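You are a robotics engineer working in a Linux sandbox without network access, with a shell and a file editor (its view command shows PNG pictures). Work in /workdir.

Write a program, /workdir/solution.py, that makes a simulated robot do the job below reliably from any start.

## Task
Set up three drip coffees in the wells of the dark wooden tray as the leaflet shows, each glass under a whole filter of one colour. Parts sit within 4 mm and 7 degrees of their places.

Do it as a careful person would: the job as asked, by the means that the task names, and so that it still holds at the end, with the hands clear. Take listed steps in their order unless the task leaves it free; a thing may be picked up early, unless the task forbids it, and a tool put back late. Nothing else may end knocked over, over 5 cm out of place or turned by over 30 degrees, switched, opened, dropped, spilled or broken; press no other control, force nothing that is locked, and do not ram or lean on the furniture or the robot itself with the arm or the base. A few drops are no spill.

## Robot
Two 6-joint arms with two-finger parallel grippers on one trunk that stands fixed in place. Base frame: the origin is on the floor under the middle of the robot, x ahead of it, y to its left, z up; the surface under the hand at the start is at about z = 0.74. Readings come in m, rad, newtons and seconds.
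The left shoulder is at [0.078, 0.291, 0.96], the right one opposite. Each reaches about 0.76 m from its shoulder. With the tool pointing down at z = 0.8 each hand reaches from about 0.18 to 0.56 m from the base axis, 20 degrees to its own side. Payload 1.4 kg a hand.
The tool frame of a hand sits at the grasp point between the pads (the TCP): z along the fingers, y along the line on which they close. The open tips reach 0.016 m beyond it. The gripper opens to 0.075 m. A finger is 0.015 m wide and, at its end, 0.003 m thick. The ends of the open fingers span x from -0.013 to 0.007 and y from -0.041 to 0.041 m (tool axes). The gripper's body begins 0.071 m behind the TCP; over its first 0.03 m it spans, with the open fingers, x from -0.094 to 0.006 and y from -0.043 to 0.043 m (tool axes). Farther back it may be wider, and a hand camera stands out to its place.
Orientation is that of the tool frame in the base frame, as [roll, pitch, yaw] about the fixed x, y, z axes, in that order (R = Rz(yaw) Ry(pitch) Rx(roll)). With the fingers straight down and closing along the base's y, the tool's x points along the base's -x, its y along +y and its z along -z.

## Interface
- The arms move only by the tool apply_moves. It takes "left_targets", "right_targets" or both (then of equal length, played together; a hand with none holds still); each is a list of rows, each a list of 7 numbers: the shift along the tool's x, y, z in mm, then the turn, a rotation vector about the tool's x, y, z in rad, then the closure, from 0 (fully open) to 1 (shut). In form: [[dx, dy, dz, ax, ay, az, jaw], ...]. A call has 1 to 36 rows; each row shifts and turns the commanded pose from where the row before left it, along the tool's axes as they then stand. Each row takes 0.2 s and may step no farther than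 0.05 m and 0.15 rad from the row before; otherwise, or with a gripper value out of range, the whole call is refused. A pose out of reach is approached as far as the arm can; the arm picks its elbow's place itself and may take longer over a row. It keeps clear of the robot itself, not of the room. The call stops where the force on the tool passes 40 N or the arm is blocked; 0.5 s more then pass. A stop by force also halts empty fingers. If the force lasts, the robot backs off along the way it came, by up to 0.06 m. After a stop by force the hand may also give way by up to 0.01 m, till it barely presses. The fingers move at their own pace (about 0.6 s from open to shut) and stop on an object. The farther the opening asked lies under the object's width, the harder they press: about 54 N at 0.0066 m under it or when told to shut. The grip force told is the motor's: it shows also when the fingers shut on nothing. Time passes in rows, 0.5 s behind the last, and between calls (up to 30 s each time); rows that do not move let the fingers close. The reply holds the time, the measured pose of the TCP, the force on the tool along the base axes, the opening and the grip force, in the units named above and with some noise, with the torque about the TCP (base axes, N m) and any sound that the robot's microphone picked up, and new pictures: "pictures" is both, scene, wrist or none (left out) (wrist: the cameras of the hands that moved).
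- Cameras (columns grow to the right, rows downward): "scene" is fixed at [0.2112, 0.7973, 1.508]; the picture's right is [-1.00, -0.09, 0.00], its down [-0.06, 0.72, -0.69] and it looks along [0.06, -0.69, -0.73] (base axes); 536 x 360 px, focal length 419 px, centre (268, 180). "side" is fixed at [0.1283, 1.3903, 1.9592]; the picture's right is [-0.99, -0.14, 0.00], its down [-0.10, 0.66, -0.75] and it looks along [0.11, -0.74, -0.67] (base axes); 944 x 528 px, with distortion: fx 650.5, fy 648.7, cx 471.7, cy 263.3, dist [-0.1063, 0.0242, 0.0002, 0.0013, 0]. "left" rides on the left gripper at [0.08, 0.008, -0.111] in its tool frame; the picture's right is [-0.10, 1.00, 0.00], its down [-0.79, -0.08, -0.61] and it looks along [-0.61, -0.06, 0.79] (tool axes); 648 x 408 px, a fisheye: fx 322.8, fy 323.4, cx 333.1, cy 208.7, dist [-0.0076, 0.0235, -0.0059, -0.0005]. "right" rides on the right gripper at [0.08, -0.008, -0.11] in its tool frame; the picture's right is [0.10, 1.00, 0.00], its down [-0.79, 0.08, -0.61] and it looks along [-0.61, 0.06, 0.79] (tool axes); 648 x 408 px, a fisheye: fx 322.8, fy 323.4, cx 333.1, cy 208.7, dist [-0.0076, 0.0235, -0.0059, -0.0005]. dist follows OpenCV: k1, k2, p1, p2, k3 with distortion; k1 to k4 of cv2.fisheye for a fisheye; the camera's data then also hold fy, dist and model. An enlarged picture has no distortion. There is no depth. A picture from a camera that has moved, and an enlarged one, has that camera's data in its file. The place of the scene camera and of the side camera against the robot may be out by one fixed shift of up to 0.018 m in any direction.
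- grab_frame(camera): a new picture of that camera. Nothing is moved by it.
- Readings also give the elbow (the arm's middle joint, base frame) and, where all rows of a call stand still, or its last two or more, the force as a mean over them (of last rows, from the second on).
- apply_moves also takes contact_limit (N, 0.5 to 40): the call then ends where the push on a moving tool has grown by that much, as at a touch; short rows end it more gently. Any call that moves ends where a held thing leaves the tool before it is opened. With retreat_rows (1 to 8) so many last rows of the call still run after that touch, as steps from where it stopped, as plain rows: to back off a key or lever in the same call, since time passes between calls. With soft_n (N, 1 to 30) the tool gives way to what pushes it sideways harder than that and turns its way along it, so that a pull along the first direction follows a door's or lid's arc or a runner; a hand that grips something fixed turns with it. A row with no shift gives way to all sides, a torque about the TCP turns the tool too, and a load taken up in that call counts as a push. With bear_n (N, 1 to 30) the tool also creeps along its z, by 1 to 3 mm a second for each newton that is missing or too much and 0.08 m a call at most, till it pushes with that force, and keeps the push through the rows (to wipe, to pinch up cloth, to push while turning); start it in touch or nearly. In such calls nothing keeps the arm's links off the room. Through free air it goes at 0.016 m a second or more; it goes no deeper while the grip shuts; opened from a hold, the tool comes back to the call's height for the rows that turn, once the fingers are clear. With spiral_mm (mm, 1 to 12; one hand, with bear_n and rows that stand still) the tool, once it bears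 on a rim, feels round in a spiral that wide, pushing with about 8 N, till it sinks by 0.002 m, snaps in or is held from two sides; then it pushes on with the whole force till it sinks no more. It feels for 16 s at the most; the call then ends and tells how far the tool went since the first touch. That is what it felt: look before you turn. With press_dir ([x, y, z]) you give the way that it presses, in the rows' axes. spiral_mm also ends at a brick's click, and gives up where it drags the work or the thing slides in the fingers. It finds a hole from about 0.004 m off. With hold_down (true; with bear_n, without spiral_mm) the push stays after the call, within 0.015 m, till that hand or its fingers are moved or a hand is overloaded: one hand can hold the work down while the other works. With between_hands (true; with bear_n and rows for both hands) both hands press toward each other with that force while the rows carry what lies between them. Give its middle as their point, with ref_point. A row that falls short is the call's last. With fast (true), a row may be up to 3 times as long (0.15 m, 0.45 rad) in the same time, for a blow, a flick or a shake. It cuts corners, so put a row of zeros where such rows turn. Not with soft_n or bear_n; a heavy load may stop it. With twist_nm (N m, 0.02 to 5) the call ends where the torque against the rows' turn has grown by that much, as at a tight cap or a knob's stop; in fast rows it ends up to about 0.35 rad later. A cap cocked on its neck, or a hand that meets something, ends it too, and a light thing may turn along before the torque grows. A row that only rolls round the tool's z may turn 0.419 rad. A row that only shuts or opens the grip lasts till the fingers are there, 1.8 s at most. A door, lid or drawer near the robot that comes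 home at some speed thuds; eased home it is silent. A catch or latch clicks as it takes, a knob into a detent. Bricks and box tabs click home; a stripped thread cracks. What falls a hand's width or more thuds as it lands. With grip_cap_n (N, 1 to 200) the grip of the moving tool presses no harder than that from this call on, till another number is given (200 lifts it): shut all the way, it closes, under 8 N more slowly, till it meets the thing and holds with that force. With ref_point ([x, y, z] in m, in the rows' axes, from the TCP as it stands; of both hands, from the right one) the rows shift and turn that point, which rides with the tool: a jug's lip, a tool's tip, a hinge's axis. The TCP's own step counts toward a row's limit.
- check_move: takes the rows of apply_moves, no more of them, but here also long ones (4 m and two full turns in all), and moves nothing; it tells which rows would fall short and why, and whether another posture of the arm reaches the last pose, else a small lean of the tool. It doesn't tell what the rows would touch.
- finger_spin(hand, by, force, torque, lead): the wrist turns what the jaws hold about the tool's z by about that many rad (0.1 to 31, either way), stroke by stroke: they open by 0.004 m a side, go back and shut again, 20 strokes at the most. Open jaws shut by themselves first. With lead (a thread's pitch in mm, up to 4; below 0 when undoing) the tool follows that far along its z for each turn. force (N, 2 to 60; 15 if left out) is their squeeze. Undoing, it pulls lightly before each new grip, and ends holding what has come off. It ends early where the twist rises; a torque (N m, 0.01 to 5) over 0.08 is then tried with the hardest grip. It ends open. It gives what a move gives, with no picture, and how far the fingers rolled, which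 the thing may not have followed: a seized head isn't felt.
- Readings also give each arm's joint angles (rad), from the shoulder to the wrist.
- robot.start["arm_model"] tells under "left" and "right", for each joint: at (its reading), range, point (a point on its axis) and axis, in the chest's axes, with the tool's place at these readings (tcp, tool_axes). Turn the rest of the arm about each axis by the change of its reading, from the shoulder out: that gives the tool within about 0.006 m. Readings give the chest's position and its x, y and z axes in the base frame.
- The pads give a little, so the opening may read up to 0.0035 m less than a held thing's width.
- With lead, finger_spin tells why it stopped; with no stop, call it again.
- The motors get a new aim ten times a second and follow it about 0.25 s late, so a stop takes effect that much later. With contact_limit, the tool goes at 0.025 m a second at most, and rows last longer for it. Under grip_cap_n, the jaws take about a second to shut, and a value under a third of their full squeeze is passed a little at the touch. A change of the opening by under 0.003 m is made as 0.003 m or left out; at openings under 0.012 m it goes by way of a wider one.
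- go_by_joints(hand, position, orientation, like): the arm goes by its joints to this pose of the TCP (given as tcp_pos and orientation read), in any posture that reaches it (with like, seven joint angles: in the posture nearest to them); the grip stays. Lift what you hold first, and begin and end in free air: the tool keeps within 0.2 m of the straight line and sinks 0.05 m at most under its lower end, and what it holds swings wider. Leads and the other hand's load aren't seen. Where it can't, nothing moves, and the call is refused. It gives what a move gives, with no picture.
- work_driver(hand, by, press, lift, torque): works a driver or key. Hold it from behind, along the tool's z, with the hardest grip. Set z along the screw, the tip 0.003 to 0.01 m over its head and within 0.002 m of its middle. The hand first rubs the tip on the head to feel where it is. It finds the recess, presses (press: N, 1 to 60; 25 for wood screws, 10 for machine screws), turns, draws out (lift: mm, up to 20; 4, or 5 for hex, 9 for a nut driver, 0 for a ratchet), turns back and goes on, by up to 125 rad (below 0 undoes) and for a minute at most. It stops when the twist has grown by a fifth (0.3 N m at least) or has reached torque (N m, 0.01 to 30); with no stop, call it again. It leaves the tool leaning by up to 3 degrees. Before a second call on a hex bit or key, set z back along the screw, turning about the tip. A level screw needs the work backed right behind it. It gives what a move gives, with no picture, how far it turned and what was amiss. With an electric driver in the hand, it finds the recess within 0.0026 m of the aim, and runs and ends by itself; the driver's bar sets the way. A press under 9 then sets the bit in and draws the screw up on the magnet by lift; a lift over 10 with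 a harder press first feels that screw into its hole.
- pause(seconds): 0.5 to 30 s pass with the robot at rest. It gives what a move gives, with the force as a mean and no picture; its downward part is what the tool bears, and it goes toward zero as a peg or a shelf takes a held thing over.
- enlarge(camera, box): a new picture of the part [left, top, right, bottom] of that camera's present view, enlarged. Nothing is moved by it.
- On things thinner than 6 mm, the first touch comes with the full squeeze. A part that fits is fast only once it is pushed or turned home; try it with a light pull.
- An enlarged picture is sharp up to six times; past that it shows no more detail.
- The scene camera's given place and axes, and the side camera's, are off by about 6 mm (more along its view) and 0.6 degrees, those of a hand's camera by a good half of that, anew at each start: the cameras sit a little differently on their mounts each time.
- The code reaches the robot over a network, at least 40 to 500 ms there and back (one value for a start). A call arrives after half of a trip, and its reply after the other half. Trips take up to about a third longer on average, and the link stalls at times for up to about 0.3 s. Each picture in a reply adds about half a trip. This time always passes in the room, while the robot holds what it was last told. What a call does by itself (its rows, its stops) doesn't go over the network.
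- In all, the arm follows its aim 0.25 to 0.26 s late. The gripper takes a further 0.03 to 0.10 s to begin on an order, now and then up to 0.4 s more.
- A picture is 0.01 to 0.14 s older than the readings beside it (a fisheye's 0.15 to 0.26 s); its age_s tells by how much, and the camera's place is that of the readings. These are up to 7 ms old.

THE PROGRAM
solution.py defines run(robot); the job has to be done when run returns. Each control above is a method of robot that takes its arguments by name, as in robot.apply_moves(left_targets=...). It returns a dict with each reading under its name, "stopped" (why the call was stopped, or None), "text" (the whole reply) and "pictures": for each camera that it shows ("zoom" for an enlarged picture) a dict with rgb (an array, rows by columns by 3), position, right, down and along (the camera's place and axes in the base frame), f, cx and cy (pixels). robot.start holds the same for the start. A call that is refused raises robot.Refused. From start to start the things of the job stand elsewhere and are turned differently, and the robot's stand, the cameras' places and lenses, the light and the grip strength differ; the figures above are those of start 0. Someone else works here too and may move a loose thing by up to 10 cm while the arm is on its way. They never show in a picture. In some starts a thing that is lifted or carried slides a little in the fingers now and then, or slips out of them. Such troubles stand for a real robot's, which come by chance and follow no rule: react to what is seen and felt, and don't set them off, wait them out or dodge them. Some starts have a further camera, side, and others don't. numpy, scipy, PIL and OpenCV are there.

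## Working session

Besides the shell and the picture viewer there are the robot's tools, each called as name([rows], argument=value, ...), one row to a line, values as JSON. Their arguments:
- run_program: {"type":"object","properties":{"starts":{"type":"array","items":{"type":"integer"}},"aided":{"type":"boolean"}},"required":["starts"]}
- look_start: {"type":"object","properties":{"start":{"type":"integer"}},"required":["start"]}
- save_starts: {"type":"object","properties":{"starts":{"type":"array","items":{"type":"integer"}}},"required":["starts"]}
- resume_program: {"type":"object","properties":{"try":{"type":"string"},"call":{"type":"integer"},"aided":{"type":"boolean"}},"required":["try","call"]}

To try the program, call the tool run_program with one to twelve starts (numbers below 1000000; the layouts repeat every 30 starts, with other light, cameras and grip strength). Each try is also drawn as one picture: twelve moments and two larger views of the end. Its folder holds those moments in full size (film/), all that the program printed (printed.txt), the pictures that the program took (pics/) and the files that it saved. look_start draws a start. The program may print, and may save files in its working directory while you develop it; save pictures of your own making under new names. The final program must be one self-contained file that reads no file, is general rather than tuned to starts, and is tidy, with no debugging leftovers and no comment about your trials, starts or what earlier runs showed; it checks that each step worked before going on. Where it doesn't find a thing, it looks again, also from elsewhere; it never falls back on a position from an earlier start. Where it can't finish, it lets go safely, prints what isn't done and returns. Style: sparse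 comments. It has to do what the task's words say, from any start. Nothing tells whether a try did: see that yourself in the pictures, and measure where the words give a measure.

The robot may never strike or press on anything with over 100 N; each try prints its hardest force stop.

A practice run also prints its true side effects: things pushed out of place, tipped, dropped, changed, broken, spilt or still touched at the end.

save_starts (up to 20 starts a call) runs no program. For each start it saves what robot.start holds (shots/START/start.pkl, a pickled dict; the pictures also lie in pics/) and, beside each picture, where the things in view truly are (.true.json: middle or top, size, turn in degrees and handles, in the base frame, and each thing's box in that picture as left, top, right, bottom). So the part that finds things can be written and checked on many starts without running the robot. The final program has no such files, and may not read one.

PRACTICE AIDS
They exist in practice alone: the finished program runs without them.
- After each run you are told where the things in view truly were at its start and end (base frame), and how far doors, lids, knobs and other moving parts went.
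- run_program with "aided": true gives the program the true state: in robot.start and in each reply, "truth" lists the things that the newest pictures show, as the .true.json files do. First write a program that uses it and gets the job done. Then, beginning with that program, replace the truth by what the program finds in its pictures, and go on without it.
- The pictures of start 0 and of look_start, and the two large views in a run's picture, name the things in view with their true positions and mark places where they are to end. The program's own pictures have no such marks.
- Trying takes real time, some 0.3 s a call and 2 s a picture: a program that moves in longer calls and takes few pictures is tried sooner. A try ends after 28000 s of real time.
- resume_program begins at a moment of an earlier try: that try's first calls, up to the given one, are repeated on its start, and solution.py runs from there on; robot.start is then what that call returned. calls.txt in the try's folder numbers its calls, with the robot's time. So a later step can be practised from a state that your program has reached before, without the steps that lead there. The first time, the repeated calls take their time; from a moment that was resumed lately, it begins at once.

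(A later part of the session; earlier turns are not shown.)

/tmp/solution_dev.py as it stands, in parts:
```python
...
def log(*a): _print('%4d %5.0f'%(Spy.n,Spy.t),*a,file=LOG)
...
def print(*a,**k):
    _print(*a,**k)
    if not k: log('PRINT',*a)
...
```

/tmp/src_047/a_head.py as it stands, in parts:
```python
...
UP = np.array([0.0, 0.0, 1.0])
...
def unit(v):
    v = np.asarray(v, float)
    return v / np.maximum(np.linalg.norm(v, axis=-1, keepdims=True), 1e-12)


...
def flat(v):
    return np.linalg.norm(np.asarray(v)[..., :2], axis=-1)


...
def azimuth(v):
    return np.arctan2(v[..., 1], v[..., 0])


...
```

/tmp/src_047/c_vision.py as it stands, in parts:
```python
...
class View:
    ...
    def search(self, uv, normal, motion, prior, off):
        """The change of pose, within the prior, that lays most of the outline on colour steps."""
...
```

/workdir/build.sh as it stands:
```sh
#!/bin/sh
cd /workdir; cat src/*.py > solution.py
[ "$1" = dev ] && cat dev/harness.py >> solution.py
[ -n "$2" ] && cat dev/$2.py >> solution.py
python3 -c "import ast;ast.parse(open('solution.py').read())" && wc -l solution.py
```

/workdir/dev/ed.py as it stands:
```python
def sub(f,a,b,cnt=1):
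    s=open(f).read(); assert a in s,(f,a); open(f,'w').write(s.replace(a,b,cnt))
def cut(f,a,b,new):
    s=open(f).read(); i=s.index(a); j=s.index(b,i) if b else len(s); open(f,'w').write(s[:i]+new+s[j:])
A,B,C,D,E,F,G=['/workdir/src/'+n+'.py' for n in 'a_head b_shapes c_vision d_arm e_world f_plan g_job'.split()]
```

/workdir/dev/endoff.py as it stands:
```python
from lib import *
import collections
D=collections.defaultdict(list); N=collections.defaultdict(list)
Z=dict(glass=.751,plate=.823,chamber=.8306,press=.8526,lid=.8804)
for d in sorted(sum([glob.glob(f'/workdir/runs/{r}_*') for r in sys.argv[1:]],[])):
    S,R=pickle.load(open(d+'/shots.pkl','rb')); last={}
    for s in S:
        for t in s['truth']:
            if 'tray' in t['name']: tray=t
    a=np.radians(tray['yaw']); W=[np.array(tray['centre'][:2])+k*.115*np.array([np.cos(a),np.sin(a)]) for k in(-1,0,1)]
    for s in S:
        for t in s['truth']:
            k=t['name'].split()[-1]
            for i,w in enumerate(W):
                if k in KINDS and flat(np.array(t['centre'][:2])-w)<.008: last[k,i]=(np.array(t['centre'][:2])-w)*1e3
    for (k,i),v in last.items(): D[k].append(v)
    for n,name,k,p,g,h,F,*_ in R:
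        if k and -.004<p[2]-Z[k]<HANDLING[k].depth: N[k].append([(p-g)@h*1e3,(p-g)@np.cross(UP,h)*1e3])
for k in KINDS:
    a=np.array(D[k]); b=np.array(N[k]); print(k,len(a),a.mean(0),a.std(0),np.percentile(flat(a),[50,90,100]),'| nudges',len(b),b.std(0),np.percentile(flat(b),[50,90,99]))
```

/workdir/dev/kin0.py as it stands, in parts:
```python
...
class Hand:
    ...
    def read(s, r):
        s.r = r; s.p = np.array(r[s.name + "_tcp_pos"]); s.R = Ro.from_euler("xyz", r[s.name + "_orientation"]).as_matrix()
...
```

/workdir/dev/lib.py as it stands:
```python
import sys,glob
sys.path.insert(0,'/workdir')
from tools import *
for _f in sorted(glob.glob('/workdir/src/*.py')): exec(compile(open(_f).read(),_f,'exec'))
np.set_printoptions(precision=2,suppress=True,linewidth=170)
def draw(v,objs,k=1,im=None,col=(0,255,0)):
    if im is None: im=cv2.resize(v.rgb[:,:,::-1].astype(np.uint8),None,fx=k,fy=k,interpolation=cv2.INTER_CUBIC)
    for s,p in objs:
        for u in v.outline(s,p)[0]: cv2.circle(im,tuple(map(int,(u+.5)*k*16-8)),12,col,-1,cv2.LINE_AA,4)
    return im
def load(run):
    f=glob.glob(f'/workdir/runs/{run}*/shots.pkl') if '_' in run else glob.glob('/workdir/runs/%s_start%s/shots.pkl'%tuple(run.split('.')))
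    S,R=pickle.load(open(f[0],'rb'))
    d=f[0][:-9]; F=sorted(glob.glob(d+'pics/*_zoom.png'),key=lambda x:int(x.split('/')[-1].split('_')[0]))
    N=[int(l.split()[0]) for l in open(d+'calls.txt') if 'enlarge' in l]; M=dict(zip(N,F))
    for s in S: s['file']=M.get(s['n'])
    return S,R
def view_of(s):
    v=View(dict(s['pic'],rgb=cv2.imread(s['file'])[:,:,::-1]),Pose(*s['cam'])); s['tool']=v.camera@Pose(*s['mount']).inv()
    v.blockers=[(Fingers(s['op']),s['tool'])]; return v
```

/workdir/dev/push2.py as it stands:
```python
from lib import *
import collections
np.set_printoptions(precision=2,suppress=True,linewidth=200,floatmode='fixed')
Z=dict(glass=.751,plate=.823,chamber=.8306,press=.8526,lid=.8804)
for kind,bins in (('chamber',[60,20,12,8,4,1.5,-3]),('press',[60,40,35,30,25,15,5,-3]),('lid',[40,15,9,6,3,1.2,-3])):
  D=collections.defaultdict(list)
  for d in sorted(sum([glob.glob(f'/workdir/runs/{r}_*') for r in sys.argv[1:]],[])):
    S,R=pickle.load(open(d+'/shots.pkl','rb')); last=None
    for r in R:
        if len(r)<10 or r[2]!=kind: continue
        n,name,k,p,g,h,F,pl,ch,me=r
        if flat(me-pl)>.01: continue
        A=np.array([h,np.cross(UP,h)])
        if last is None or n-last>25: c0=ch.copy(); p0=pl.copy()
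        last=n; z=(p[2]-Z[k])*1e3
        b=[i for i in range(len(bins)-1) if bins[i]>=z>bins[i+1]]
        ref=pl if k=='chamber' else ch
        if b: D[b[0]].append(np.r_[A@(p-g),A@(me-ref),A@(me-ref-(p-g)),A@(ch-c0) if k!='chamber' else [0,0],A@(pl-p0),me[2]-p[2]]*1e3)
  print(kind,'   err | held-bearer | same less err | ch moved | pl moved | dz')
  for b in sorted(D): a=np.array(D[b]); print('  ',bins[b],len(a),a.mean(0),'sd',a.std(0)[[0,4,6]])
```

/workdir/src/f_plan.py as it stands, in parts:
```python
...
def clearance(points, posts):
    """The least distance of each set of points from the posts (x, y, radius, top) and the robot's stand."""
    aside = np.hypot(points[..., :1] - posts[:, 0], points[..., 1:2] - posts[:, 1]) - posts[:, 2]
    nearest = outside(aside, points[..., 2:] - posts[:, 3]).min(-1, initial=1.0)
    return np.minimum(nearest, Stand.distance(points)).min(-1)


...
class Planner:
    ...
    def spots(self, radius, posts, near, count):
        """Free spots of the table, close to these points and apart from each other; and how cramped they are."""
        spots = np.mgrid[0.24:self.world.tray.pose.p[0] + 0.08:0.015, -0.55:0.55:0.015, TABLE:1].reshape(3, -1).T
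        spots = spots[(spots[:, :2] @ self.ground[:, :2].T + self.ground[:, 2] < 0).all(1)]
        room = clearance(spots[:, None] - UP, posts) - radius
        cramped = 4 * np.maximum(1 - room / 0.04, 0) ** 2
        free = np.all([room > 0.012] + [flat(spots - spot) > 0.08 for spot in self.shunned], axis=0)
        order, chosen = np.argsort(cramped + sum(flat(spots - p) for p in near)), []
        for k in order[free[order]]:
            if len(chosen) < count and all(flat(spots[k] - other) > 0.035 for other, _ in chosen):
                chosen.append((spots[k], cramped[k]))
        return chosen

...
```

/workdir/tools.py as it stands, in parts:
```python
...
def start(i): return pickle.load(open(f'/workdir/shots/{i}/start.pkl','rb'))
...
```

View /workdir/runs/049_start1269/film.png

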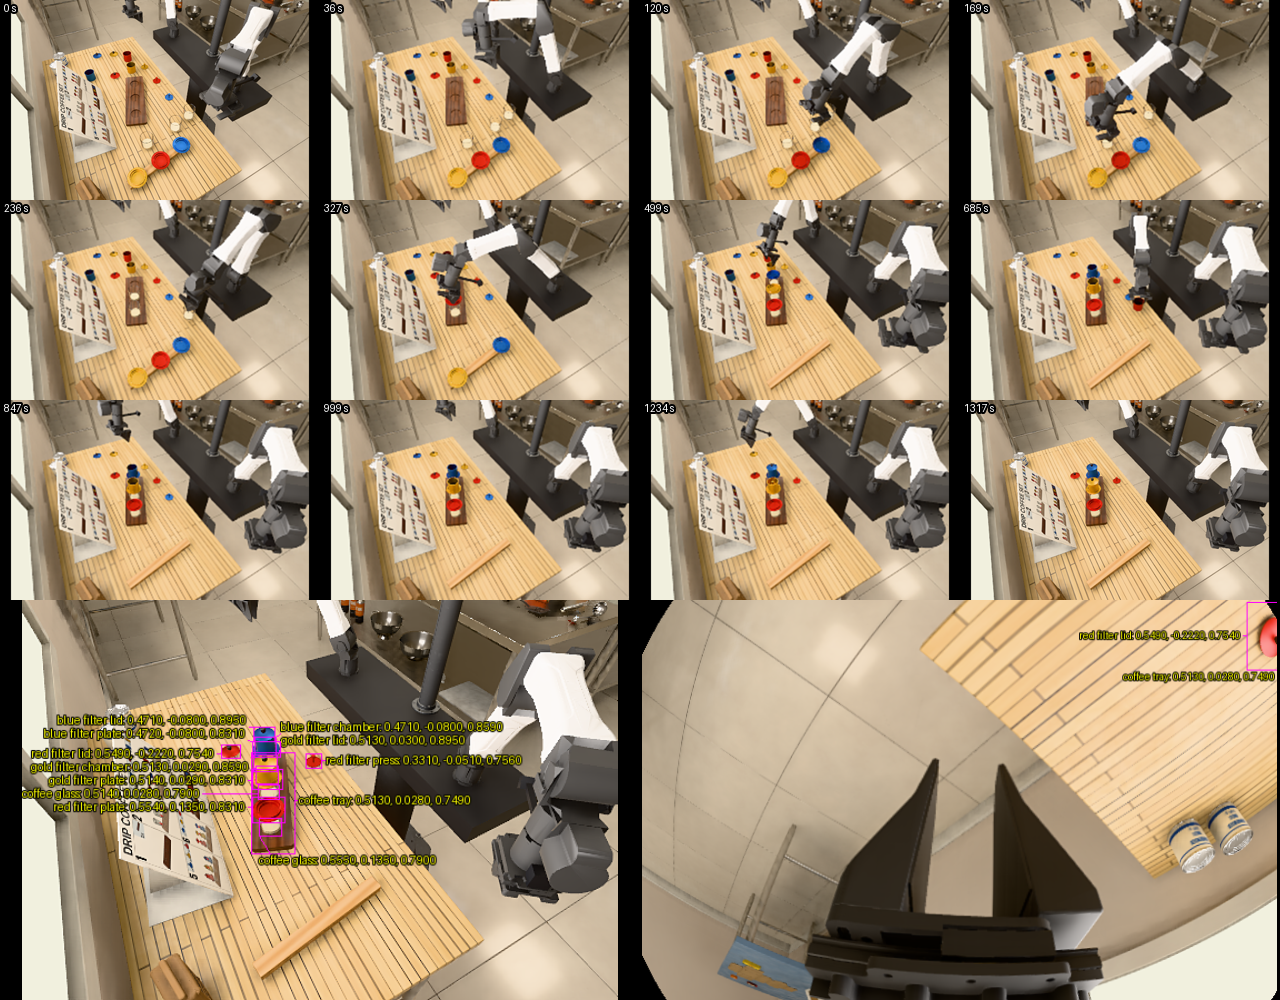

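```bash
cd /workdir/runs/049_start1269 && n=$(grep -n "STOPPED" log.txt | head -1 | cut -d: -f1); sed -n "$((n-22)),$((n+16))p" log.txt | cut -c1-190; grep -E "PICK|HUNT|hunted" log.txt | cut -c1-150; ls pics | wc -l
```

```text
 536   689   look 98 r f751 
 537   691 SHORT right hand out of reach, approached as far as the arm can: row 1 (row 1: the arm can't take that pose from this posture; short by 0.0 m and 0.087 rad)
 538   694  placed red chamber truth (array([326.0, 196.0, 740.0]), 0) 
 538   694 PICK red chamber left tilt 0.4 cost 0.4 slot 0 spot None
 545   714      fit rch q0.91 s1.00 d[ 4.8 -1.9 -0.9] lean0.4
 545   714      fit bpr q0.78 s0.87 d[-0.5 -2.5 -1.8] lean0.5
 545   714      fit gpl q0.65 s0.41 d[-0.9  0.5  0.5] lean1.1
 545   714      fit rpr q0.77 s0.92 d[ 1.5 -5.7 -3.1] lean0.5
 545   714      fit cgl q0.51 s0.38 d[ 0.1 -0.6 -0.1] lean1.0
 545   714      fit wtr q0.75 s0.43 d[ 0.5  0.6 -0.2] lean0.2
 545   714      fit cgl q0.58 s0.28 d[ 0.7 -0.1 -0.2] lean0.4
 545   714      fit gpr q0.73 s0.66 d[ 0.5 -1.1 -0.6] lean0.6
 545   714   look 99 l f359 rch bpr gpl rpr cgl wtr cgl gpr
 548   717      fit rch q0.92 s1.00 d[-0.1  0.3 -0.3] lean0.2
 548   717      fit bpr q0.84 s0.67 d[-0.4  0.8  0.8] lean0.1
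 548   717   look 100 l f928 rch bpr
 551   720      fit rch q0.92 s1.00 d[-0.1 -0.4 -0.5] lean0.2
 551   720      fit bpr q0.88 s0.45 d[-0.3  0.1  0.2] lean0.1
 551   720   look 101 l f836 rch bpr
 558   727   lower True 7 off [ 0.7 -0.1  0.4] turn [-0.0 -0.2  0.1] spare 299 F [-2.5  0.8  1.2]
 562   732      grip q0.92 [18.2 -0.1 50.4] lean 0.6 axis [-22.5   0.2]
 562   732  picked True open 57.9
 563   735 STOPPED stopped in row 7 (left hand): the held thing left the tool; the commanded pose is now the measured one
 563   735 SOUND heard: thud
 563   735 PRINT Trouble: the left arm stopped: stopped in row 7 (left hand): the held thing left the tool; the commanded pose is now the measured one
 563   735 RECOVER
 569   744 PRINT Trouble: the red chamber has left the fingers
 569   744 RECOVER
 577   761      fit bpl q0.84 s0.54 d[-0.5  0.9  0.5] lean0.4
 577   761      fit gpl q0.69 s0.28 d[-0.6 -0.6  0.1] lean0.3
 577   761      fit wtr q0.78 s0.13 d[-0.6  0.5  0.0] lean0.1
 577   761   look 102 r f1305 bpl gpl wtr
 577   761      fit bch q0.89 s0.92 d[ 0.0  0.0 -0.0] lean0.2
 577   761      fit bch q0.90 s0.92 d[-0.0  0.0  0.0] lean0.2
 580   765      fit gpl q0.54 s0.57 d[ 0.2  1.6 -0.2] lean1.4
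 580   765      fit wtr q0.70 s0.10 d[-0.6  0.7 -0.2] lean0.6
 580   765      fit rpl q0.91 s0.33 d[ 0.1 -0.3 -0.0] lean0.5
 580   765   look 103 r f1413 gpl wtr rpl
 580   765      fit gch q0.86 s0.88 d[-0.0  0.1  0.2] lean0.4
  51    72 PICK clear glass left tilt 0.4 cost 0.1 slot 0 spot None
  97   160 PICK clear glass left tilt 0.4 cost 0.2 slot 1 spot None
 153   227 PICK clear glass left tilt 0.5 cost 0.9 slot 2 spot None
 212   298 PICK red plate left tilt 0.4 cost 0.2 slot 0 spot None
 253   350 PICK blue plate left tilt 0.5 cost 0.7 slot 2 spot None
 302   410 PICK gold plate left tilt 0.7 cost 2.2 slot 1 spot None
 358   479 PICK gold chamber right tilt 0.5 cost 0.8 slot 1 spot None
 424   553 PICK blue chamber right tilt 0.6 cost 1.7 slot 2 spot None
 488   626 PICK red chamber right tilt 0.4 cost 0.5 slot None spot [0.3 0.2 0.7]
 538   694 PICK red chamber left tilt 0.4 cost 0.4 slot 0 spot None
 584   778 HUNT red chamber
 641   886  hunted 57 ('red chamber', False, array([319.1, 199.2, 740.0]))
 641   886 HUNT red chamber
 699  1001  hunted 58 ('red chamber', False, array([319.0, 199.1, 740.0]))
 699  1001 PICK blue press right tilt 0.3 cost 0.0 slot 2 spot None
 768  1074 PICK gold press left tilt 0.5 cost 0.6 slot 1 spot None
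 850  1163 PICK blue lid right tilt 0.4 cost 0.2 slot 2 spot None
 900  1226 PICK gold lid right tilt 0.5 cost 1.2 slot 1 spot None
530
```

```bash
cd /workdir && sed -n 560,566p runs/049_start1269/calls.txt | cut -c1-260; cat > solution.py <<'E'
import numpy as np, cv2
def run(robot):
    print(robot.start.get('time_s'), robot.start.get('left_tcp_pos'), robot.start.get('left_opening'))
    for i in range(8):
        r=robot.grab_frame(camera='scene')
        print(r.get('time_s'),[(t['centre'],t['tilt']) for t in r.get('truth') or [] if t['name']=='red filter chamber'])
E
```

```text
560 731.0 s apply_moves
561 732.2 s pause
562 732.4 s enlarge
563 735.3 s apply_moves
564 736.6 s apply_moves
565 738.2 s apply_moves
566 739.1 s go_by_joints
```

resume_program(try="049_start1269", call=563, aided=true)

```text
start 1269: the program ran to its end; ended at 738 s after 8 calls; force stops 0; side effects: dc pot0 is still touched; picture: runs/050_start1269/film.png
truly, at the start (base frame, m): coffee tray middle [0.513, 0.028, 0.749], turned 69.0 degrees; coffee glass middle [0.313, 0.278, 0.779], turned 175.0 degrees; red filter plate middle [0.561, 0.43, 0.772], turned -81.0 degrees; red filter chamber middle [0.411, -0.345, 0.768], turned 120.0 degrees; red filter press middle [0.331, -0.051, 0.756], turned 137.0 degrees; red filter lid middle [0.549, -0.222, 0.754], turned 31.0 degrees; coffee glass middle [0.413, 0.306, 0.779], turned 80.0 degrees; gold filter plate middle [0.679, 0.449, 0.772], turned -81.0 degrees; gold filter chamber middle [0.435, -0.217, 0.768], turned -164.0 degrees; gold filter press middle [0.341, -0.213, 0.756], turned 163.0 degrees; gold filter lid middle [0.48, -0.453, 0.754], turned 30.0 degrees; coffee glass middle [0.576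, 0.323, 0.779], turned -25.0 degrees; blue filter plate middle [0.443, 0.411, 0.772], turned -81.0 degrees; blue filter chamber middle [0.692, -0.271, 0.768], turned -46.0 degrees; blue filter press middle [0.332, 0.107, 0.756], turned -76.0 degrees; blue filter lid middle [0.593, -0.491, 0.754], turned -145.0 degrees
truly, at the end (base frame, m): coffee tray middle [0.513, 0.028, 0.749], turned 69.0 degrees; coffee glass middle [0.472, -0.08, 0.79], turned -177.0 degrees; red filter plate middle [0.554, 0.135, 0.831], turned -114.0 degrees; red filter chamber middle [0.101, 0.077, 0.168], turned -176.0 degrees; red filter press middle [0.331, -0.051, 0.756], turned 137.0 degrees; red filter lid middle [0.549, -0.222, 0.754], turned 31.0 degrees; coffee glass middle [0.555, 0.135, 0.79], turned 60.0 degrees; gold filter plate middle [0.513, 0.028, 0.831], turned -120.0 degrees; gold filter chamber middle [0.511, 0.029, 0.859], turned -140.0 degrees; gold filter press middle [0.341, -0.213, 0.756], turned 163.0 degrees; gold filter lid middle [0.48, -0.453, 0.754], turned 30.0 degrees; coffee glass middle [0.514, 0.028, 0.79], turned -61.0 degrees; blue filter plate middle [0.471, -0.08, 0.831], turned -141.0 degrees; blue filter chamber middle [0.47, -0.08, 0.859], turned -20.0 degrees; blue filter press middle [0.332, 0.107, 0.756], turned -76.0 degrees; blue filter lid middle [0.593, -0.491, 0.754], turned -145.0 degrees
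735.3 [0.3249, 0.1939, 0.9293] 0.0398
None [([0.101, 0.077, 0.168], 0)]
None [([0.101, 0.077, 0.168], 0)]
None [([0.101, 0.077, 0.168], 0)]
None [([0.101, 0.077, 0.168], 0)]
None [([0.101, 0.077, 0.168], 0)]
None [([0.101, 0.077, 0.168], 0)]
None [([0.101, 0.077, 0.168], 0)]
None [([0.101, 0.077, 0.168], 0)]
```

```bash
cd /workdir/runs && for d in $(grep -l "held thing left" 0[0-9][0-9]_*/log.txt | xargs -n1 dirname); do echo "== $d"; grep -B8 -m1 "STOPPED.*held thing" $d/log.txt | grep -E "grip|picked" | tail -2 | cut -c1-110; grep -E "PICK|STOPPED|hunted|SOUND" $d/log.txt | grep -B1 -A2 -m1 "STOPPED.*held thing" | cut -c1-120; done 2>/dev/null | tail -130
```

```text
== 013_start48
 561   806      grip True [11.7  0.2 50.8] lean 1.1 axis [-17.0  -0.3]
 561   806  picked True open 57.5
 535   774 PICK red chamber right tilt 0.3 cost 1.1 slot None spot [0.4 0.1 0.7]
 562   809 STOPPED stopped in row 4 (right hand): the held thing left the tool; the commanded pose is now the measured o
== 013_start51
 122   187      grip True [17.7  0.3 70.9] lean 1.0 axis [-17.2  -0.2]
 122   187  picked True open 61.2
 101   164 PICK clear glass left tilt 0.3 cost 0.0 slot 1 spot None
 123   190 STOPPED stopped in row 6 (left hand): the held thing left the tool; the commanded pose is now the measured on
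== 020_start105
 646   774      grip q0.86 [11.2 -0.1 51.1] lean 0.9 axis [-17.0   0.2]
 646   774  picked True open 57.9
 626   752 PICK red chamber left tilt 0.3 cost 0.1 slot 0 spot None
 647   776 STOPPED stopped in row 5 (left hand): the held thing left the tool; the commanded pose is now the measured on
 674   821  hunted 6 ('red chamber', True, array([459.7, 198.0, 740.0]))
 674   821 PICK red chamber left tilt 0.3 cost 0.0 slot 0 spot None
== 020_start110
 283   380      grip q0.21 [ 9.5 -0.0 26.9] lean 0.3 axis [-27.4   0.0]
 283   380  picked True open 46.2
 265   359 PICK blue plate left tilt 0.5 cost 1.1 slot 2 spot None
 284   382 STOPPED stopped in row 1 (left hand): the held thing left the tool; the commanded pose is now the measured on
 305   422  hunted 6 ('blue plate', True, array([408.9, 418.3, 764.0]))
 305   422 PICK blue plate left tilt 0.5 cost 1.2 slot 2 spot None
== 020_start112
 223   320      grip q0.49 [29.6  0.2 63.8] lean 2.1 axis [-27.2  -0.0]
 223   320  picked True open 59.8
 190   280 PICK clear glass left tilt 0.5 cost 0.6 slot 2 spot None
 224   324 STOPPED stopped in row 7 (left hand): the held thing left the tool; the commanded pose is now the measured on
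 291   447  hunted 57 ('clear glass', False, array([614.8, 160.3, 739.8]))
 349   560  hunted 58 ('clear glass', False, array([614.7, 160.5, 739.8]))
== 025_start24
 513   613      grip q0.79 [27.1 -0.3 45.4] lean 1.2 axis [-32.3   0.3]
 513   613  picked True open 57.8
 492   580 PICK gold chamber left tilt 0.6 cost 1.6 slot 1 spot None
 514   617 STOPPED stopped in row 6 (left hand): the held thing left the tool; the commanded pose is now the measured on
 542   673  hunted 7 ('gold chamber', True, array([ 474.9, -201.6,  740.0]))
 542   673 PICK gold chamber right tilt 0.6 cost 1.7 slot 1 spot None
== 025_start28
  76   157      grip q0.57 [25.4  0.2 70.3] lean 1.9 axis [-22.5  -0.1]
  76   157  picked True open 60.8
  55   126 PICK clear glass left tilt 0.4 cost 0.2 slot 1 spot None
  77   162 STOPPED stopped in row 11 (left hand): the held thing left the tool; the commanded pose is now the measured o
 144   299  hunted 57 ('clear glass', False, array([355.1, 323.7, 740.1]))
 202   429  hunted 58 ('clear glass', False, array([355.0, 323.8, 740.2]))
== 032_start229
 568   702      grip q0.90 [ 5.9  0.0 52.1] lean 0.3 axis [-11.2  -0.0]
 568   702  picked True open 57.4
 549   678 PICK blue chamber right tilt 0.2 cost 0.4 slot 2 spot None
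 569   704 STOPPED stopped in row 6 (right hand): the held thing left the tool; the commanded pose is now the measured o
 605   768  hunted 16 ('blue chamber', np.True_, array([ 213.0, -371.2,  740.0]))
 605   768 PICK blue chamber right tilt 0.1 cost 3.1 slot 2 spot None
== 032_start230
 500   594      grip q0.94 [29.4 -0.4 42.8] lean 0.7 axis [-37.0   0.3]
 500   594  picked True open 58.0
 479   570 PICK red chamber right tilt 0.7 cost 3.4 slot 0 spot None
 501   598 STOPPED stopped in row 8 (right hand): the held thing left the tool; the commanded pose is now the measured o
 501   598 SOUND heard: thud
 540   668  hunted 19 ('red chamber', np.True_, array([ 413.2, -357.2,  740.1]))
== 033_start234
 432   653      grip q0.92 [ 7.3 -0.0 28.1] lean 0.4 axis [-32.3   0.3]
 432   653  picked True open 63.4
 413   620 PICK blue plate left tilt 0.6 cost 1.6 slot 2 spot None
 433   656 STOPPED stopped in row 7 (left hand): the held thing left the tool; the commanded pose is now the measured on
 495   796  hunted 41 ('blue plate', np.True_, array([392.8, 454.4, 764.1]))
 495   796 PICK blue plate left tilt 0.6 cost 2.7 slot 2 spot None
== 035_start112
 379   538      grip q0.82 [22.0 -0.6 48.5] lean 1.3 axis [-27.4   0.7]
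 379   538  picked True open 56.9
 358   504 PICK gold chamber right tilt 0.5 cost 0.8 slot 1 spot None
 380   542 STOPPED stopped in row 11 (right hand): the held thing left the tool; the commanded pose is now the measured 
 380   542 SOUND heard: thud
 407   594  hunted 7 ('gold chamber', np.True_, array([ 462.5, -327.7,  740.0]))
== 049_start1265
 539   700      grip q0.94 [11.6  0.3 50.9] lean 0.9 axis [-16.9  -0.3]
 539   700  picked True open 57.7
 518   676 PICK red chamber left tilt 0.3 cost 0.2 slot 0 spot None
 540   703 STOPPED stopped in row 5 (left hand): the held thing left the tool; the commanded pose is now the measured on
 565   734  hunted 6 ('red chamber', np.True_, array([366.0, 239.2, 740.0]))
 565   734 PICK red chamber left tilt 0.3 cost 0.2 slot 0 spot None
== 049_start1266
 483   563      grip q0.87 [29.8 -0.3 40.2] lean 1.6 axis [-37.2   0.4]
 483   563  picked True open 56.8
 463   540 PICK red chamber right tilt 0.7 cost 2.9 slot 0 spot None
 484   566 STOPPED stopped in row 4 (right hand): the held thing left the tool; the commanded pose is now the measured o
 505   607  hunted 7 ('red chamber', np.True_, array([606.8, -80.0, 740.0]))
 505   607 PICK red chamber right tilt 0.7 cost 4.6 slot 0 spot None
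== 049_start1268
 121   181      grip q0.66 [18.5 -0.3 72.7] lean 1.6 axis [-16.9   0.2]
 121   181  picked True open 61.2
 100   157 PICK clear glass left tilt 0.3 cost 0.1 slot 0 spot None
 122   183 STOPPED stopped in row 5 (left hand): the held thing left the tool; the commanded pose is now the measured on
 141   208  hunted 6 ('clear glass', np.True_, array([498.7, 330.1, 740.0]))
 141   208 PICK clear glass left tilt 0.3 cost 0.1 slot 2 spot None
== 049_start1269
 562   732      grip q0.92 [18.2 -0.1 50.4] lean 0.6 axis [-22.5   0.2]
 562   732  picked True open 57.9
 538   694 PICK red chamber left tilt 0.4 cost 0.4 slot 0 spot None
 563   735 STOPPED stopped in row 7 (left hand): the held thing left the tool; the commanded pose is now the measured on
 563   735 SOUND heard: thud
 641   886  hunted 57 ('red chamber', False, array([319.1, 199.2, 740.0]))
```

```bash
cd /workdir && ls runs/050_start1269/ runs/050_start1269/film runs/049_start1269/pics | head -40; ls runs/049_start1269/pics | sed -n 300,320p
```

```text
runs/049_start1269/pics:
000_left.json
000_left.png
000_right.json
000_right.png
000_scene.json
000_scene.png
000_side.json
000_side.png
008_zoom.json
008_zoom.png
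011_zoom.json
011_zoom.png
014_zoom.json
014_zoom.png
018_zoom.json
018_zoom.png
021_zoom.json
021_zoom.png
026_zoom.json
026_zoom.png
029_zoom.json
029_zoom.png
033_zoom.json
033_zoom.png
038_zoom.json
038_zoom.png
040_zoom.json
040_zoom.png
044_zoom.json
044_zoom.png
047_zoom.json
047_zoom.png
051_zoom.json
051_zoom.png
055_zoom.json
055_zoom.png
059_zoom.json
059_zoom.png
062_zoom.json
657_zoom.png
660_zoom.json
660_zoom.png
663_zoom.json
663_zoom.png
666_zoom.json
666_zoom.png
671_zoom.json
671_zoom.png
674_zoom.json
674_zoom.png
678_zoom.json
678_zoom.png
682_zoom.json
682_zoom.png
685_zoom.json
685_zoom.png
688_zoom.json
688_zoom.png
691_zoom.json
691_zoom.png
```

```bash
cd /workdir/dev && cat > drops.py <<'E'
from lib import *
import re
np.set_printoptions(precision=0,suppress=True,linewidth=200)
for d in sorted(sum([glob.glob(f'/workdir/runs/{r}_*') for r in sys.argv[1:]],[])):
    try: L=open(d+'/log.txt').read().split('\n')
    except OSError: continue
    for i,l in enumerate(L):
        if 'STOPPED' in l and 'held thing' in l:
            n=int(l.split()[0]); row=re.search(r'row (\d+)',l)[1]
            pk=[x for x in L[:i] if 'PICK' in x][-1].split()
            col,kind,tilt=pk[3],pk[4],pk[7]
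            try: S=pickle.load(open(d+'/shots.pkl','rb'))
            except Exception: continue
            if isinstance(S,tuple): S=S[0]
            s=[s for s in S if s['n']<n][-1]
            cp,cR=s['cam']; h=unit(cR[:,2]*[1,1,0])
            c=[p for p in s['parts'] if p[0]==kind and p[1]==col]
            if not c: continue
            p=min(c,key=lambda p:flat(p[2]-cp))[2]
            f=[x for x in L[i:] if 'hunted' in x][:1]
            q=np.array(eval(re.search(r'array\((\[.*?\])',f[0])[1])) if f and 'True' in f[0] else None
            print(d[-13:],col,kind,'tilt',tilt,'row',row,'from',p[:2]*1e3,'cam az %.0f'%np.degrees(azimuth(h)),'moved',q is not None and q[:2]-p[:2]*1e3,'thud' if 'thud' in L[i+1] else '')
E
python3 drops.py 020 025 032 033 035 049
```

```text
/020_start105 red chamber tilt 0.3 row 5 from [463. 174.] cam az -22 moved [-3. 24.] 
/020_start110 blue plate tilt 0.5 row 1 from [411. 417.] cam az 14 moved [-2.  2.] 
/020_start112 clear glass tilt 0.5 row 7 from [477. 166.] cam az -17 moved False 
s/025_start24 gold chamber tilt 0.6 row 6 from [ 431. -195.] cam az -56 moved [44. -7.] 
s/025_start28 clear glass tilt 0.4 row 11 from [355. 324.] cam az 0 moved False 
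/032_start229 blue chamber tilt 0.2 row 6 from [ 254. -348.] cam az -55 moved [-41. -23.] 
/032_start230 red chamber tilt 0.7 row 8 from [ 419. -325.] cam az -0 moved [ -6. -33.] thud
/033_start234 blue plate tilt 0.6 row 7 from [393. 460.] cam az 22 moved [-0. -6.] 
/035_start112 gold chamber tilt 0.5 row 11 from [ 448. -432.] cam az -15 moved [ 14. 105.] thud
049_start1265 red chamber tilt 0.3 row 5 from [390. 260.] cam az -45 moved [-24. -21.] 
049_start1266 red chamber tilt 0.7 row 4 from [612. -86.] cam az 71 moved [-5.  6.] 
049_start1268 clear glass tilt 0.3 row 5 from [516. 329.] cam az -1 moved [-17.   1.] 
049_start1269 red chamber tilt 0.4 row 7 from [319. 199.] cam az -48 moved False thud
```

```bash
cd /workdir/dev && python3 push2.py 049 | cut -c1-120; python3 endoff.py 049; python3 endoff2.py 049; cat t_plan.py | head -60; cat world_of.py
```

```text
chamber    err | held-bearer | same less err | ch moved | pl moved | dz
   60 34 [ 0.02  0.09 -0.15  0.64 -0.18  0.55  0.00  0.00  0.00  0.00 28.46] sd [1.12 0.86 0.00]
   20 104 [-0.03 -0.03 -0.07  0.50 -0.04  0.53  0.00  0.00  0.00  0.00 28.14] sd [1.15 0.72 0.00]
   12 41 [ 0.24  0.00  0.18  0.38 -0.06  0.37  0.00  0.00  0.01  0.02 28.29] sd [0.89 0.82 0.00]
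   8 54 [ 0.03  0.04  0.09  0.64  0.06  0.60  0.00  0.00  0.05  0.07 28.35] sd [1.15 0.76 0.00]
   4 34 [-0.06 -0.12  0.06  0.30  0.12  0.41  0.00  0.00 -0.15  0.12 28.38] sd [0.92 0.72 0.00]
   1.5 52 [ 0.06 -0.01  0.01  0.25 -0.04  0.27  0.00  0.00 -0.02  0.19 28.46] sd [0.89 0.80 0.00]
press    err | held-bearer | same less err | ch moved | pl moved | dz
   60 123 [ 0.21  0.03  0.02  0.14 -0.19  0.11  0.00  0.00  0.00  0.00 16.27] sd [0.96 0.80 0.00]
   40 74 [-0.25 -0.04 -0.29 -0.01 -0.04  0.03  0.00  0.00  0.00  0.00 16.25] sd [1.18 0.83 0.00]
   35 68 [ 0.22 -0.00  0.09  0.11 -0.13  0.12 -0.05  0.04  0.11  0.02 16.42] sd [1.55 0.67 0.43]
   30 47 [-0.15 -0.00 -0.24  0.04 -0.09  0.04 -0.03  0.08 -0.01  0.01 16.63] sd [0.83 0.62 0.59]
   25 89 [ 0.03 -0.01 -0.18  0.00 -0.21  0.02  0.02  0.07 -0.01 -0.04 16.66] sd [0.65 0.71 0.62]
   15 86 [ 0.06 -0.00 -0.29  0.02 -0.34  0.02  0.17  0.06  0.11 -0.02 16.83] sd [0.55 0.49 0.65]
   5 92 [ 0.08 -0.02 -0.26  0.19 -0.35  0.20  0.25  0.14  0.26  0.07 16.77] sd [0.61 0.58 0.80]
lid    err | held-bearer | same less err | ch moved | pl moved | dz
   40 66 [ 0.08 -0.01 -0.10  0.28 -0.19  0.28  0.00  0.00  0.00  0.02 13.78] sd [1.03 0.71 0.00]
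   15 91 [ 0.06  0.07 -0.07  0.61 -0.13  0.54  0.00  0.00 -0.02  0.10 13.55] sd [0.79 0.63 0.00]
   9 48 [ 0.17  0.06 -0.08  0.78 -0.25  0.72 -0.01 -0.05 -0.02  0.04 13.78] sd [1.15 0.68 0.17]
   6 51 [-0.09  0.06 -0.09  0.63  0.01  0.58 -0.10 -0.02 -0.09  0.01 14.08] sd [0.91 0.69 0.45]
   3 47 [ 0.14  0.03  0.05  0.18 -0.09  0.15  0.03  0.19  0.07  0.21 13.44] sd [0.65 0.65 0.40]
   1.2 55 [ 0.35 -0.07  0.06  0.32 -0.29  0.38  0.07  0.09  0.07  0.13 13.98] sd [0.88 0.80 0.71]
glass 30 [ 0.37 -0.47] [0.79 0.63] [1.   1.46 2.22] | nudges 198 [1.33 0.63] [1.24 2.17 2.81]
plate 30 [ 0.27 -0.37] [0.85 0.83] [1.   2.24 2.84] | nudges 127 [0.84 0.51] [0.67 1.53 2.43]
chamber 29 [0.04 0.08] [0.99 0.95] [1.01 2.13 2.63] | nudges 140 [1.01 0.57] [0.92 1.81 2.69]
press 29 [-0.06  0.15] [1.07 1.21] [1.11 2.4  3.44] | nudges 368 [0.86 0.62] [0.76 1.47 2.72]
lid 29 [-0.2   0.25] [1.26 1.14] [1.41 2.87 3.44] | nudges 153 [0.85 0.7 ] [0.85 1.79 2.52]
glass left 27 first [ 0.61 -0.19] [0.70 0.68] end [ 0.63 -0.22] [0.65 0.68] max 2.2
glass right 3 first [ 0.27 -0.21] [1.19 0.37] end [ 0.27 -0.21] [1.19 0.37] max 2.0
plate left 28 first [ 0.43 -0.64] [0.94 0.90] end [ 0.44 -0.16] [0.67 0.96] max 2.8
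plate right 2 first [ 0.89 -0.45] [1.00 0.19] end [ 0.89 -0.45] [1.00 0.19] max 2.0
chamber left 4 first [0.23 0.05] [0.45 1.32] end [-0.43  0.52] [0.93 0.82] max 2.0
chamber right 25 first [-0.43  0.00] [0.97 1.07] end [ 0.11 -0.10] [1.06 0.84] max 2.6
press left 13 first [-0.38  0.13] [0.65 1.05] end [-0.66  0.34] [0.76 1.04] max 3.2
press right 16 first [-0.13 -0.38] [0.98 1.22] end [ 0.03 -0.40] [1.05 1.31] max 3.4
lid left 2 first [-1.67  0.72] [0.41 0.10] end [-1.67  0.72] [0.41 0.10] max 2.2
lid right 27 first [-0.00  0.17] [1.27 1.15] end [-0.00  0.17] [1.27 1.15] max 3.4
from lib import *
import time
class Rob: pass
def sim(st,verbose=False):
    r=Rob(); r.start=start(st); b=Belief(); arms=[Arm(r,n,b) for n in('left','right')]; W=World(b)
    for t in truth(st):
        k=t['name'].split(); p=[p for p in W.unsure() if not p.standing and p.kind==k[-1] and (k[0]=='coffee' or p.colour==k[0])][0]
        p.put([*t['centre'][:2],t['foot_top_z'][0]],.001,np.radians(t['yaw'])%np.pi)
    P=Planner(W,arms); out=[]; t=time.time()
    for kind in KINDS:
        for it in range(9):
            tasks=[(p,s) for p in W.parts if p.kind==kind and p.slot is None and p.standing for s in P.slots_for(p)]
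            if not tasks: break
            m=P.choose(tasks)
            if m.part is None:
                out.append('FAIL('+','.join(str(p) for p,_ in tasks)+')')
                for p,s in tasks:
                    if p.slot is None and len(P.stacks[s])==KINDS.index(kind): p.put(P.seat(s,kind),.001); p.slot=s; P.stacks[s].append(p)
                break
            if m.reach: out.append("DRAG %s %.1f %s"%(m.part,m.cost,m.reach.R[2])); m.part.put(m.part.pose.p-.06*rot(UP*m.arm.chain.swing(m.part.pose.p))[:,0],.001); continue
            tag='%s%s:%s%.1f/%.1f'%(m.part.colour[0],m.part.kind[:2],m.arm.name[0].upper(),m.tilt,m.cost)
            if m.slot is None: m.part.put(m.spot,.001); out.append('['+tag+']')
            else:
                m.part.put(P.seat(m.slot,kind),.001); m.part.slot=m.slot; P.stacks[m.slot].append(m.part)
                if verbose or m.cost>2.5: out.append(tag)
    print(st,'%.0fs'%(time.time()-t),*out,flush=True); return arms
for st in (map(int,sys.argv[1:]) if len(sys.argv)>1 else range(30)): arms=sim(st,len(sys.argv)==2)
from lib import *
class Rob: pass
def world_of(run,n):
    S,_=load(run); s=[s for s in S if s['n']<=n][-1]
    r=Rob(); r.start=start(int(run.split('.')[1])%30); b=Belief(); arms=[Arm(r,k,b) for k in('left','right')]; W=World(b)
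    def fill(s):
        for p in W.standing(): p.standing=False
        for k,c,p,R,conf,slot in s['parts']:
            q=[q for q in [W.tray]+W.parts if not q.standing and (q.kind,q.colour)==(k,c)][0]
            q.put(p,.001,azimuth(R[:,0])); q.slot=slot; q.merit=1
            if R[2,2]<.9999: q.slant=levelled(R[:,2]).T
    fill([t for t in S if len(t['parts'])==16][-1] if 0 else [t for t in S if len(t['parts'])==16 and t['n']>=50][0]); P=Planner(W,arms); fill(s)
    for q in W.parts:
        if q.standing and q.slot is not None: P.stacks[q.slot].append(q)
    return W,P,arms
```

```bash
cd /workdir/dev && cat lib.py | head -30; python3 - <<'E'
s=open('t_plan.py').read()
s=s.replace("out.append('['+tag+']')","out.append('['+tag+' in%.0f]'%(-1e3*(P.ground[:,:2]@m.spot[:2]+P.ground[:,2]).max()))")
open('t_plan.py','w').write(s)
E
cd .. && ./build.sh && cd dev && nproc && (seq 0 29 | xargs -P 4 -n 8 python3 t_plan.py | sort -n > /tmp/plan_before.txt); cat /tmp/plan_before.txt
```

```text
import sys,glob
sys.path.insert(0,'/workdir')
from tools import *
for _f in sorted(glob.glob('/workdir/src/*.py')): exec(compile(open(_f).read(),_f,'exec'))
np.set_printoptions(precision=2,suppress=True,linewidth=170)
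def draw(v,objs,k=1,im=None,col=(0,255,0)):
    if im is None: im=cv2.resize(v.rgb[:,:,::-1].astype(np.uint8),None,fx=k,fy=k,interpolation=cv2.INTER_CUBIC)
    for s,p in objs:
        for u in v.outline(s,p)[0]: cv2.circle(im,tuple(map(int,(u+.5)*k*16-8)),12,col,-1,cv2.LINE_AA,4)
    return im
def load(run):
    f=glob.glob(f'/workdir/runs/{run}*/shots.pkl') if '_' in run else glob.glob('/workdir/runs/%s_start%s/shots.pkl'%tuple(run.split('.')))
    S,R=pickle.load(open(f[0],'rb'))
    d=f[0][:-9]; F=sorted(glob.glob(d+'pics/*_zoom.png'),key=lambda x:int(x.split('/')[-1].split('_')[0]))
    N=[int(l.split()[0]) for l in open(d+'calls.txt') if 'enlarge' in l]; M=dict(zip(N,F))
    for s in S: s['file']=M.get(s['n'])
    return S,R
def view_of(s):
    v=View(dict(s['pic'],rgb=cv2.imread(s['file'])[:,:,::-1]),Pose(*s['cam'])); s['tool']=v.camera@Pose(*s['mount']).inv()
    v.blockers=[(Fingers(s['op']),s['tool'])]; return v
1772 solution.py
2
0 22s rpr:L0.1/3.4
1 20s
2 19s
3 39s [rpr:R0.9/5.2 in37] [bpl:L0.3/0.1 in15] bpr:R0.7/3.6 rli:R0.7/2.6 DRAG gold lid 3.9 [-0.    0.91 -0.41] [gli:R0.9/3.2 in148]
4 33s [cgl:L0.6/0.9 in34] [bpl:L0.3/0.2 in5] [rch:R0.8/3.8 in34] rli:R0.7/2.8
5 38s [rch:L0.9/5.7 in16] [rli:R0.3/0.2 in21] [gli:R0.3/0.5 in22]
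6 11s bpl:L0.7/3.3
7 9s
8 17s
9 46s [rch:R0.3/0.8 in61] [rli:R0.3/0.6 in32]
10 27s [bpl:L0.3/0.2 in71] rch:R0.7/2.6 rli:L0.7/2.6
11 16s rpr:L0.7/3.5
12 18s
13 30s [gch:R-0.3/2.4 in107]
14 16s bpl:L0.7/3.1
15 15s bpl:L0.7/2.7 [rch:R0.8/1.8 in131]
16 41s gch:R0.2/3.1 gpr:L0.1/2.8 [rli:R0.0/1.2 in47]
17 40s gli:R0.7/3.1 [rli:R0.3/0.0 in87]
18 34s cgl:L0.7/3.2 bpl:L0.7/3.3 rch:R0.7/3.6 [rli:R0.3/2.1 in123]
19 48s [cgl:L-0.1/2.1 in67] rpr:L0.1/2.6 gpr:R0.1/2.9 [bpr:L0.0/5.3 in79]
20 27s rch:R0.7/3.7 [bch:R0.8/2.2 in21] [rli:R0.3/0.0 in30]
21 9s
22 11s rch:R0.7/3.7 [bch:R0.9/2.3 in133]
23 20s [cgl:L0.9/2.7 in1] [rch:R1.0/6.0 in31] [gpl:L0.9/2.7 in93] bch:R0.7/4.5 bpr:L0.7/2.5 gli:R0.7/2.7 [rli:R0.3/0.2 in17]
24 55s [bpr:R0.9/5.2 in1] [rch:R0.6/1.5 in22] [rpr:L0.9/2.6 in106] [rli:R0.3/0.2 in21]
25 16s rli:R0.7/2.5
26 18s
27 19s
28 40s [rch:R0.5/0.7 in54] gli:R0.7/2.6 bli:R0.7/3.2 [rli:R0.3/0.6 in78]
29 20s rch:R0.7/3.5
```

```bash
cd /workdir/dev && cat > m_tmp.py <<'E'
from ed import *
sub(F,'''        spots = spots[(spots[:, :2] @ self.ground[:, :2].T + self.ground[:, 2] < 0).all(1)]
        room = clearance(spots[:, None] - UP, posts) - radius
        cramped = 4 * np.maximum(1 - room / 0.04, 0) ** 2
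        free = np.all([room > 0.012] + [flat(spots - spot) > 0.08 for spot in self.shunned], axis=0)
''','''        inland = -(spots[:, :2] @ self.ground[:, :2].T + self.ground[:, 2]).max(1)
        room = clearance(spots[:, None] - UP, posts) - radius
        cramped = 4 * np.maximum(1 - room / 0.04, 0) ** 2
        cramped += 1.5 * np.maximum(1 - inland / 0.08, 0) ** 2  # what slips near the edge may go over it
        free = np.all([inland > 0, room > 0.012] + [flat(spots - spot) > 0.08 for spot in self.shunned], axis=0)
''')
E
python3 m_tmp.py; (seq 0 29 | xargs -P 2 -n 15 python3 t_plan.py | sort -n > /tmp/plan_after.txt); grep '\[' /tmp/plan_after.txt; grep -c FAIL /tmp/plan_after.txt
```

```text
3 17s [rpr:R0.9/5.2 in80] [bpl:L0.5/1.1 in38] bpr:R0.7/3.6 rli:R0.7/2.6 DRAG gold lid 3.9 [-0.    0.91 -0.41] [gli:R0.9/3.2 in148]
4 14s [cgl:L0.6/1.4 in34] [bpl:L0.3/0.8 in34] [rch:R0.8/3.9 in101] rli:R0.7/2.8
5 17s [rch:L0.9/5.7 in107] [rli:R0.3/0.8 in46] [gli:R0.3/0.8 in46]
9 18s [rch:R0.5/0.8 in112] [rli:R0.3/0.6 in79]
10 12s [bpl:L0.3/0.3 in98] rch:R0.7/2.6 rli:L0.7/2.6
13 14s [gch:R-0.3/2.4 in78]
15 10s bpl:L0.7/2.7 [rch:R0.8/1.8 in131]
16 18s gch:R0.2/3.1 gpr:L0.1/2.8 [rli:R-0.1/1.3 in80]
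17 17s gli:R0.7/3.1 [rli:R0.3/0.0 in118]
18 15s cgl:L0.7/3.2 bpl:L0.7/3.3 rch:R0.7/3.6 [rli:R0.3/2.1 in123]
19 22s [cgl:L-0.1/2.1 in67] rpr:L0.1/2.6 gpr:R0.1/2.9 [bpr:L0.0/5.3 in79]
20 14s rch:R0.7/3.7 [bch:R0.8/2.2 in82] [rli:R0.3/0.2 in59]
22 10s rch:R0.7/3.7 [bch:R0.9/2.3 in133]
23 19s [rch:R1.0/5.5 in16] cgl:L0.7/4.7 [gpl:L0.9/2.7 in93] bch:R0.7/4.5 bpr:L0.7/2.5 gli:R0.7/2.7 [rli:R0.3/1.0 in31]
24 20s [bpr:R0.9/5.3 in83] [rch:R0.6/2.1 in38] [rpr:L0.9/2.6 in106] [rli:R0.3/0.8 in36]
28 19s [rch:R0.5/0.9 in54] gli:R0.7/2.6 bli:R0.7/3.2 [rli:R0.3/0.6 in84]
0
```

```bash
cd /workdir && ./build.sh dev
```

```text
1873 solution.py
```

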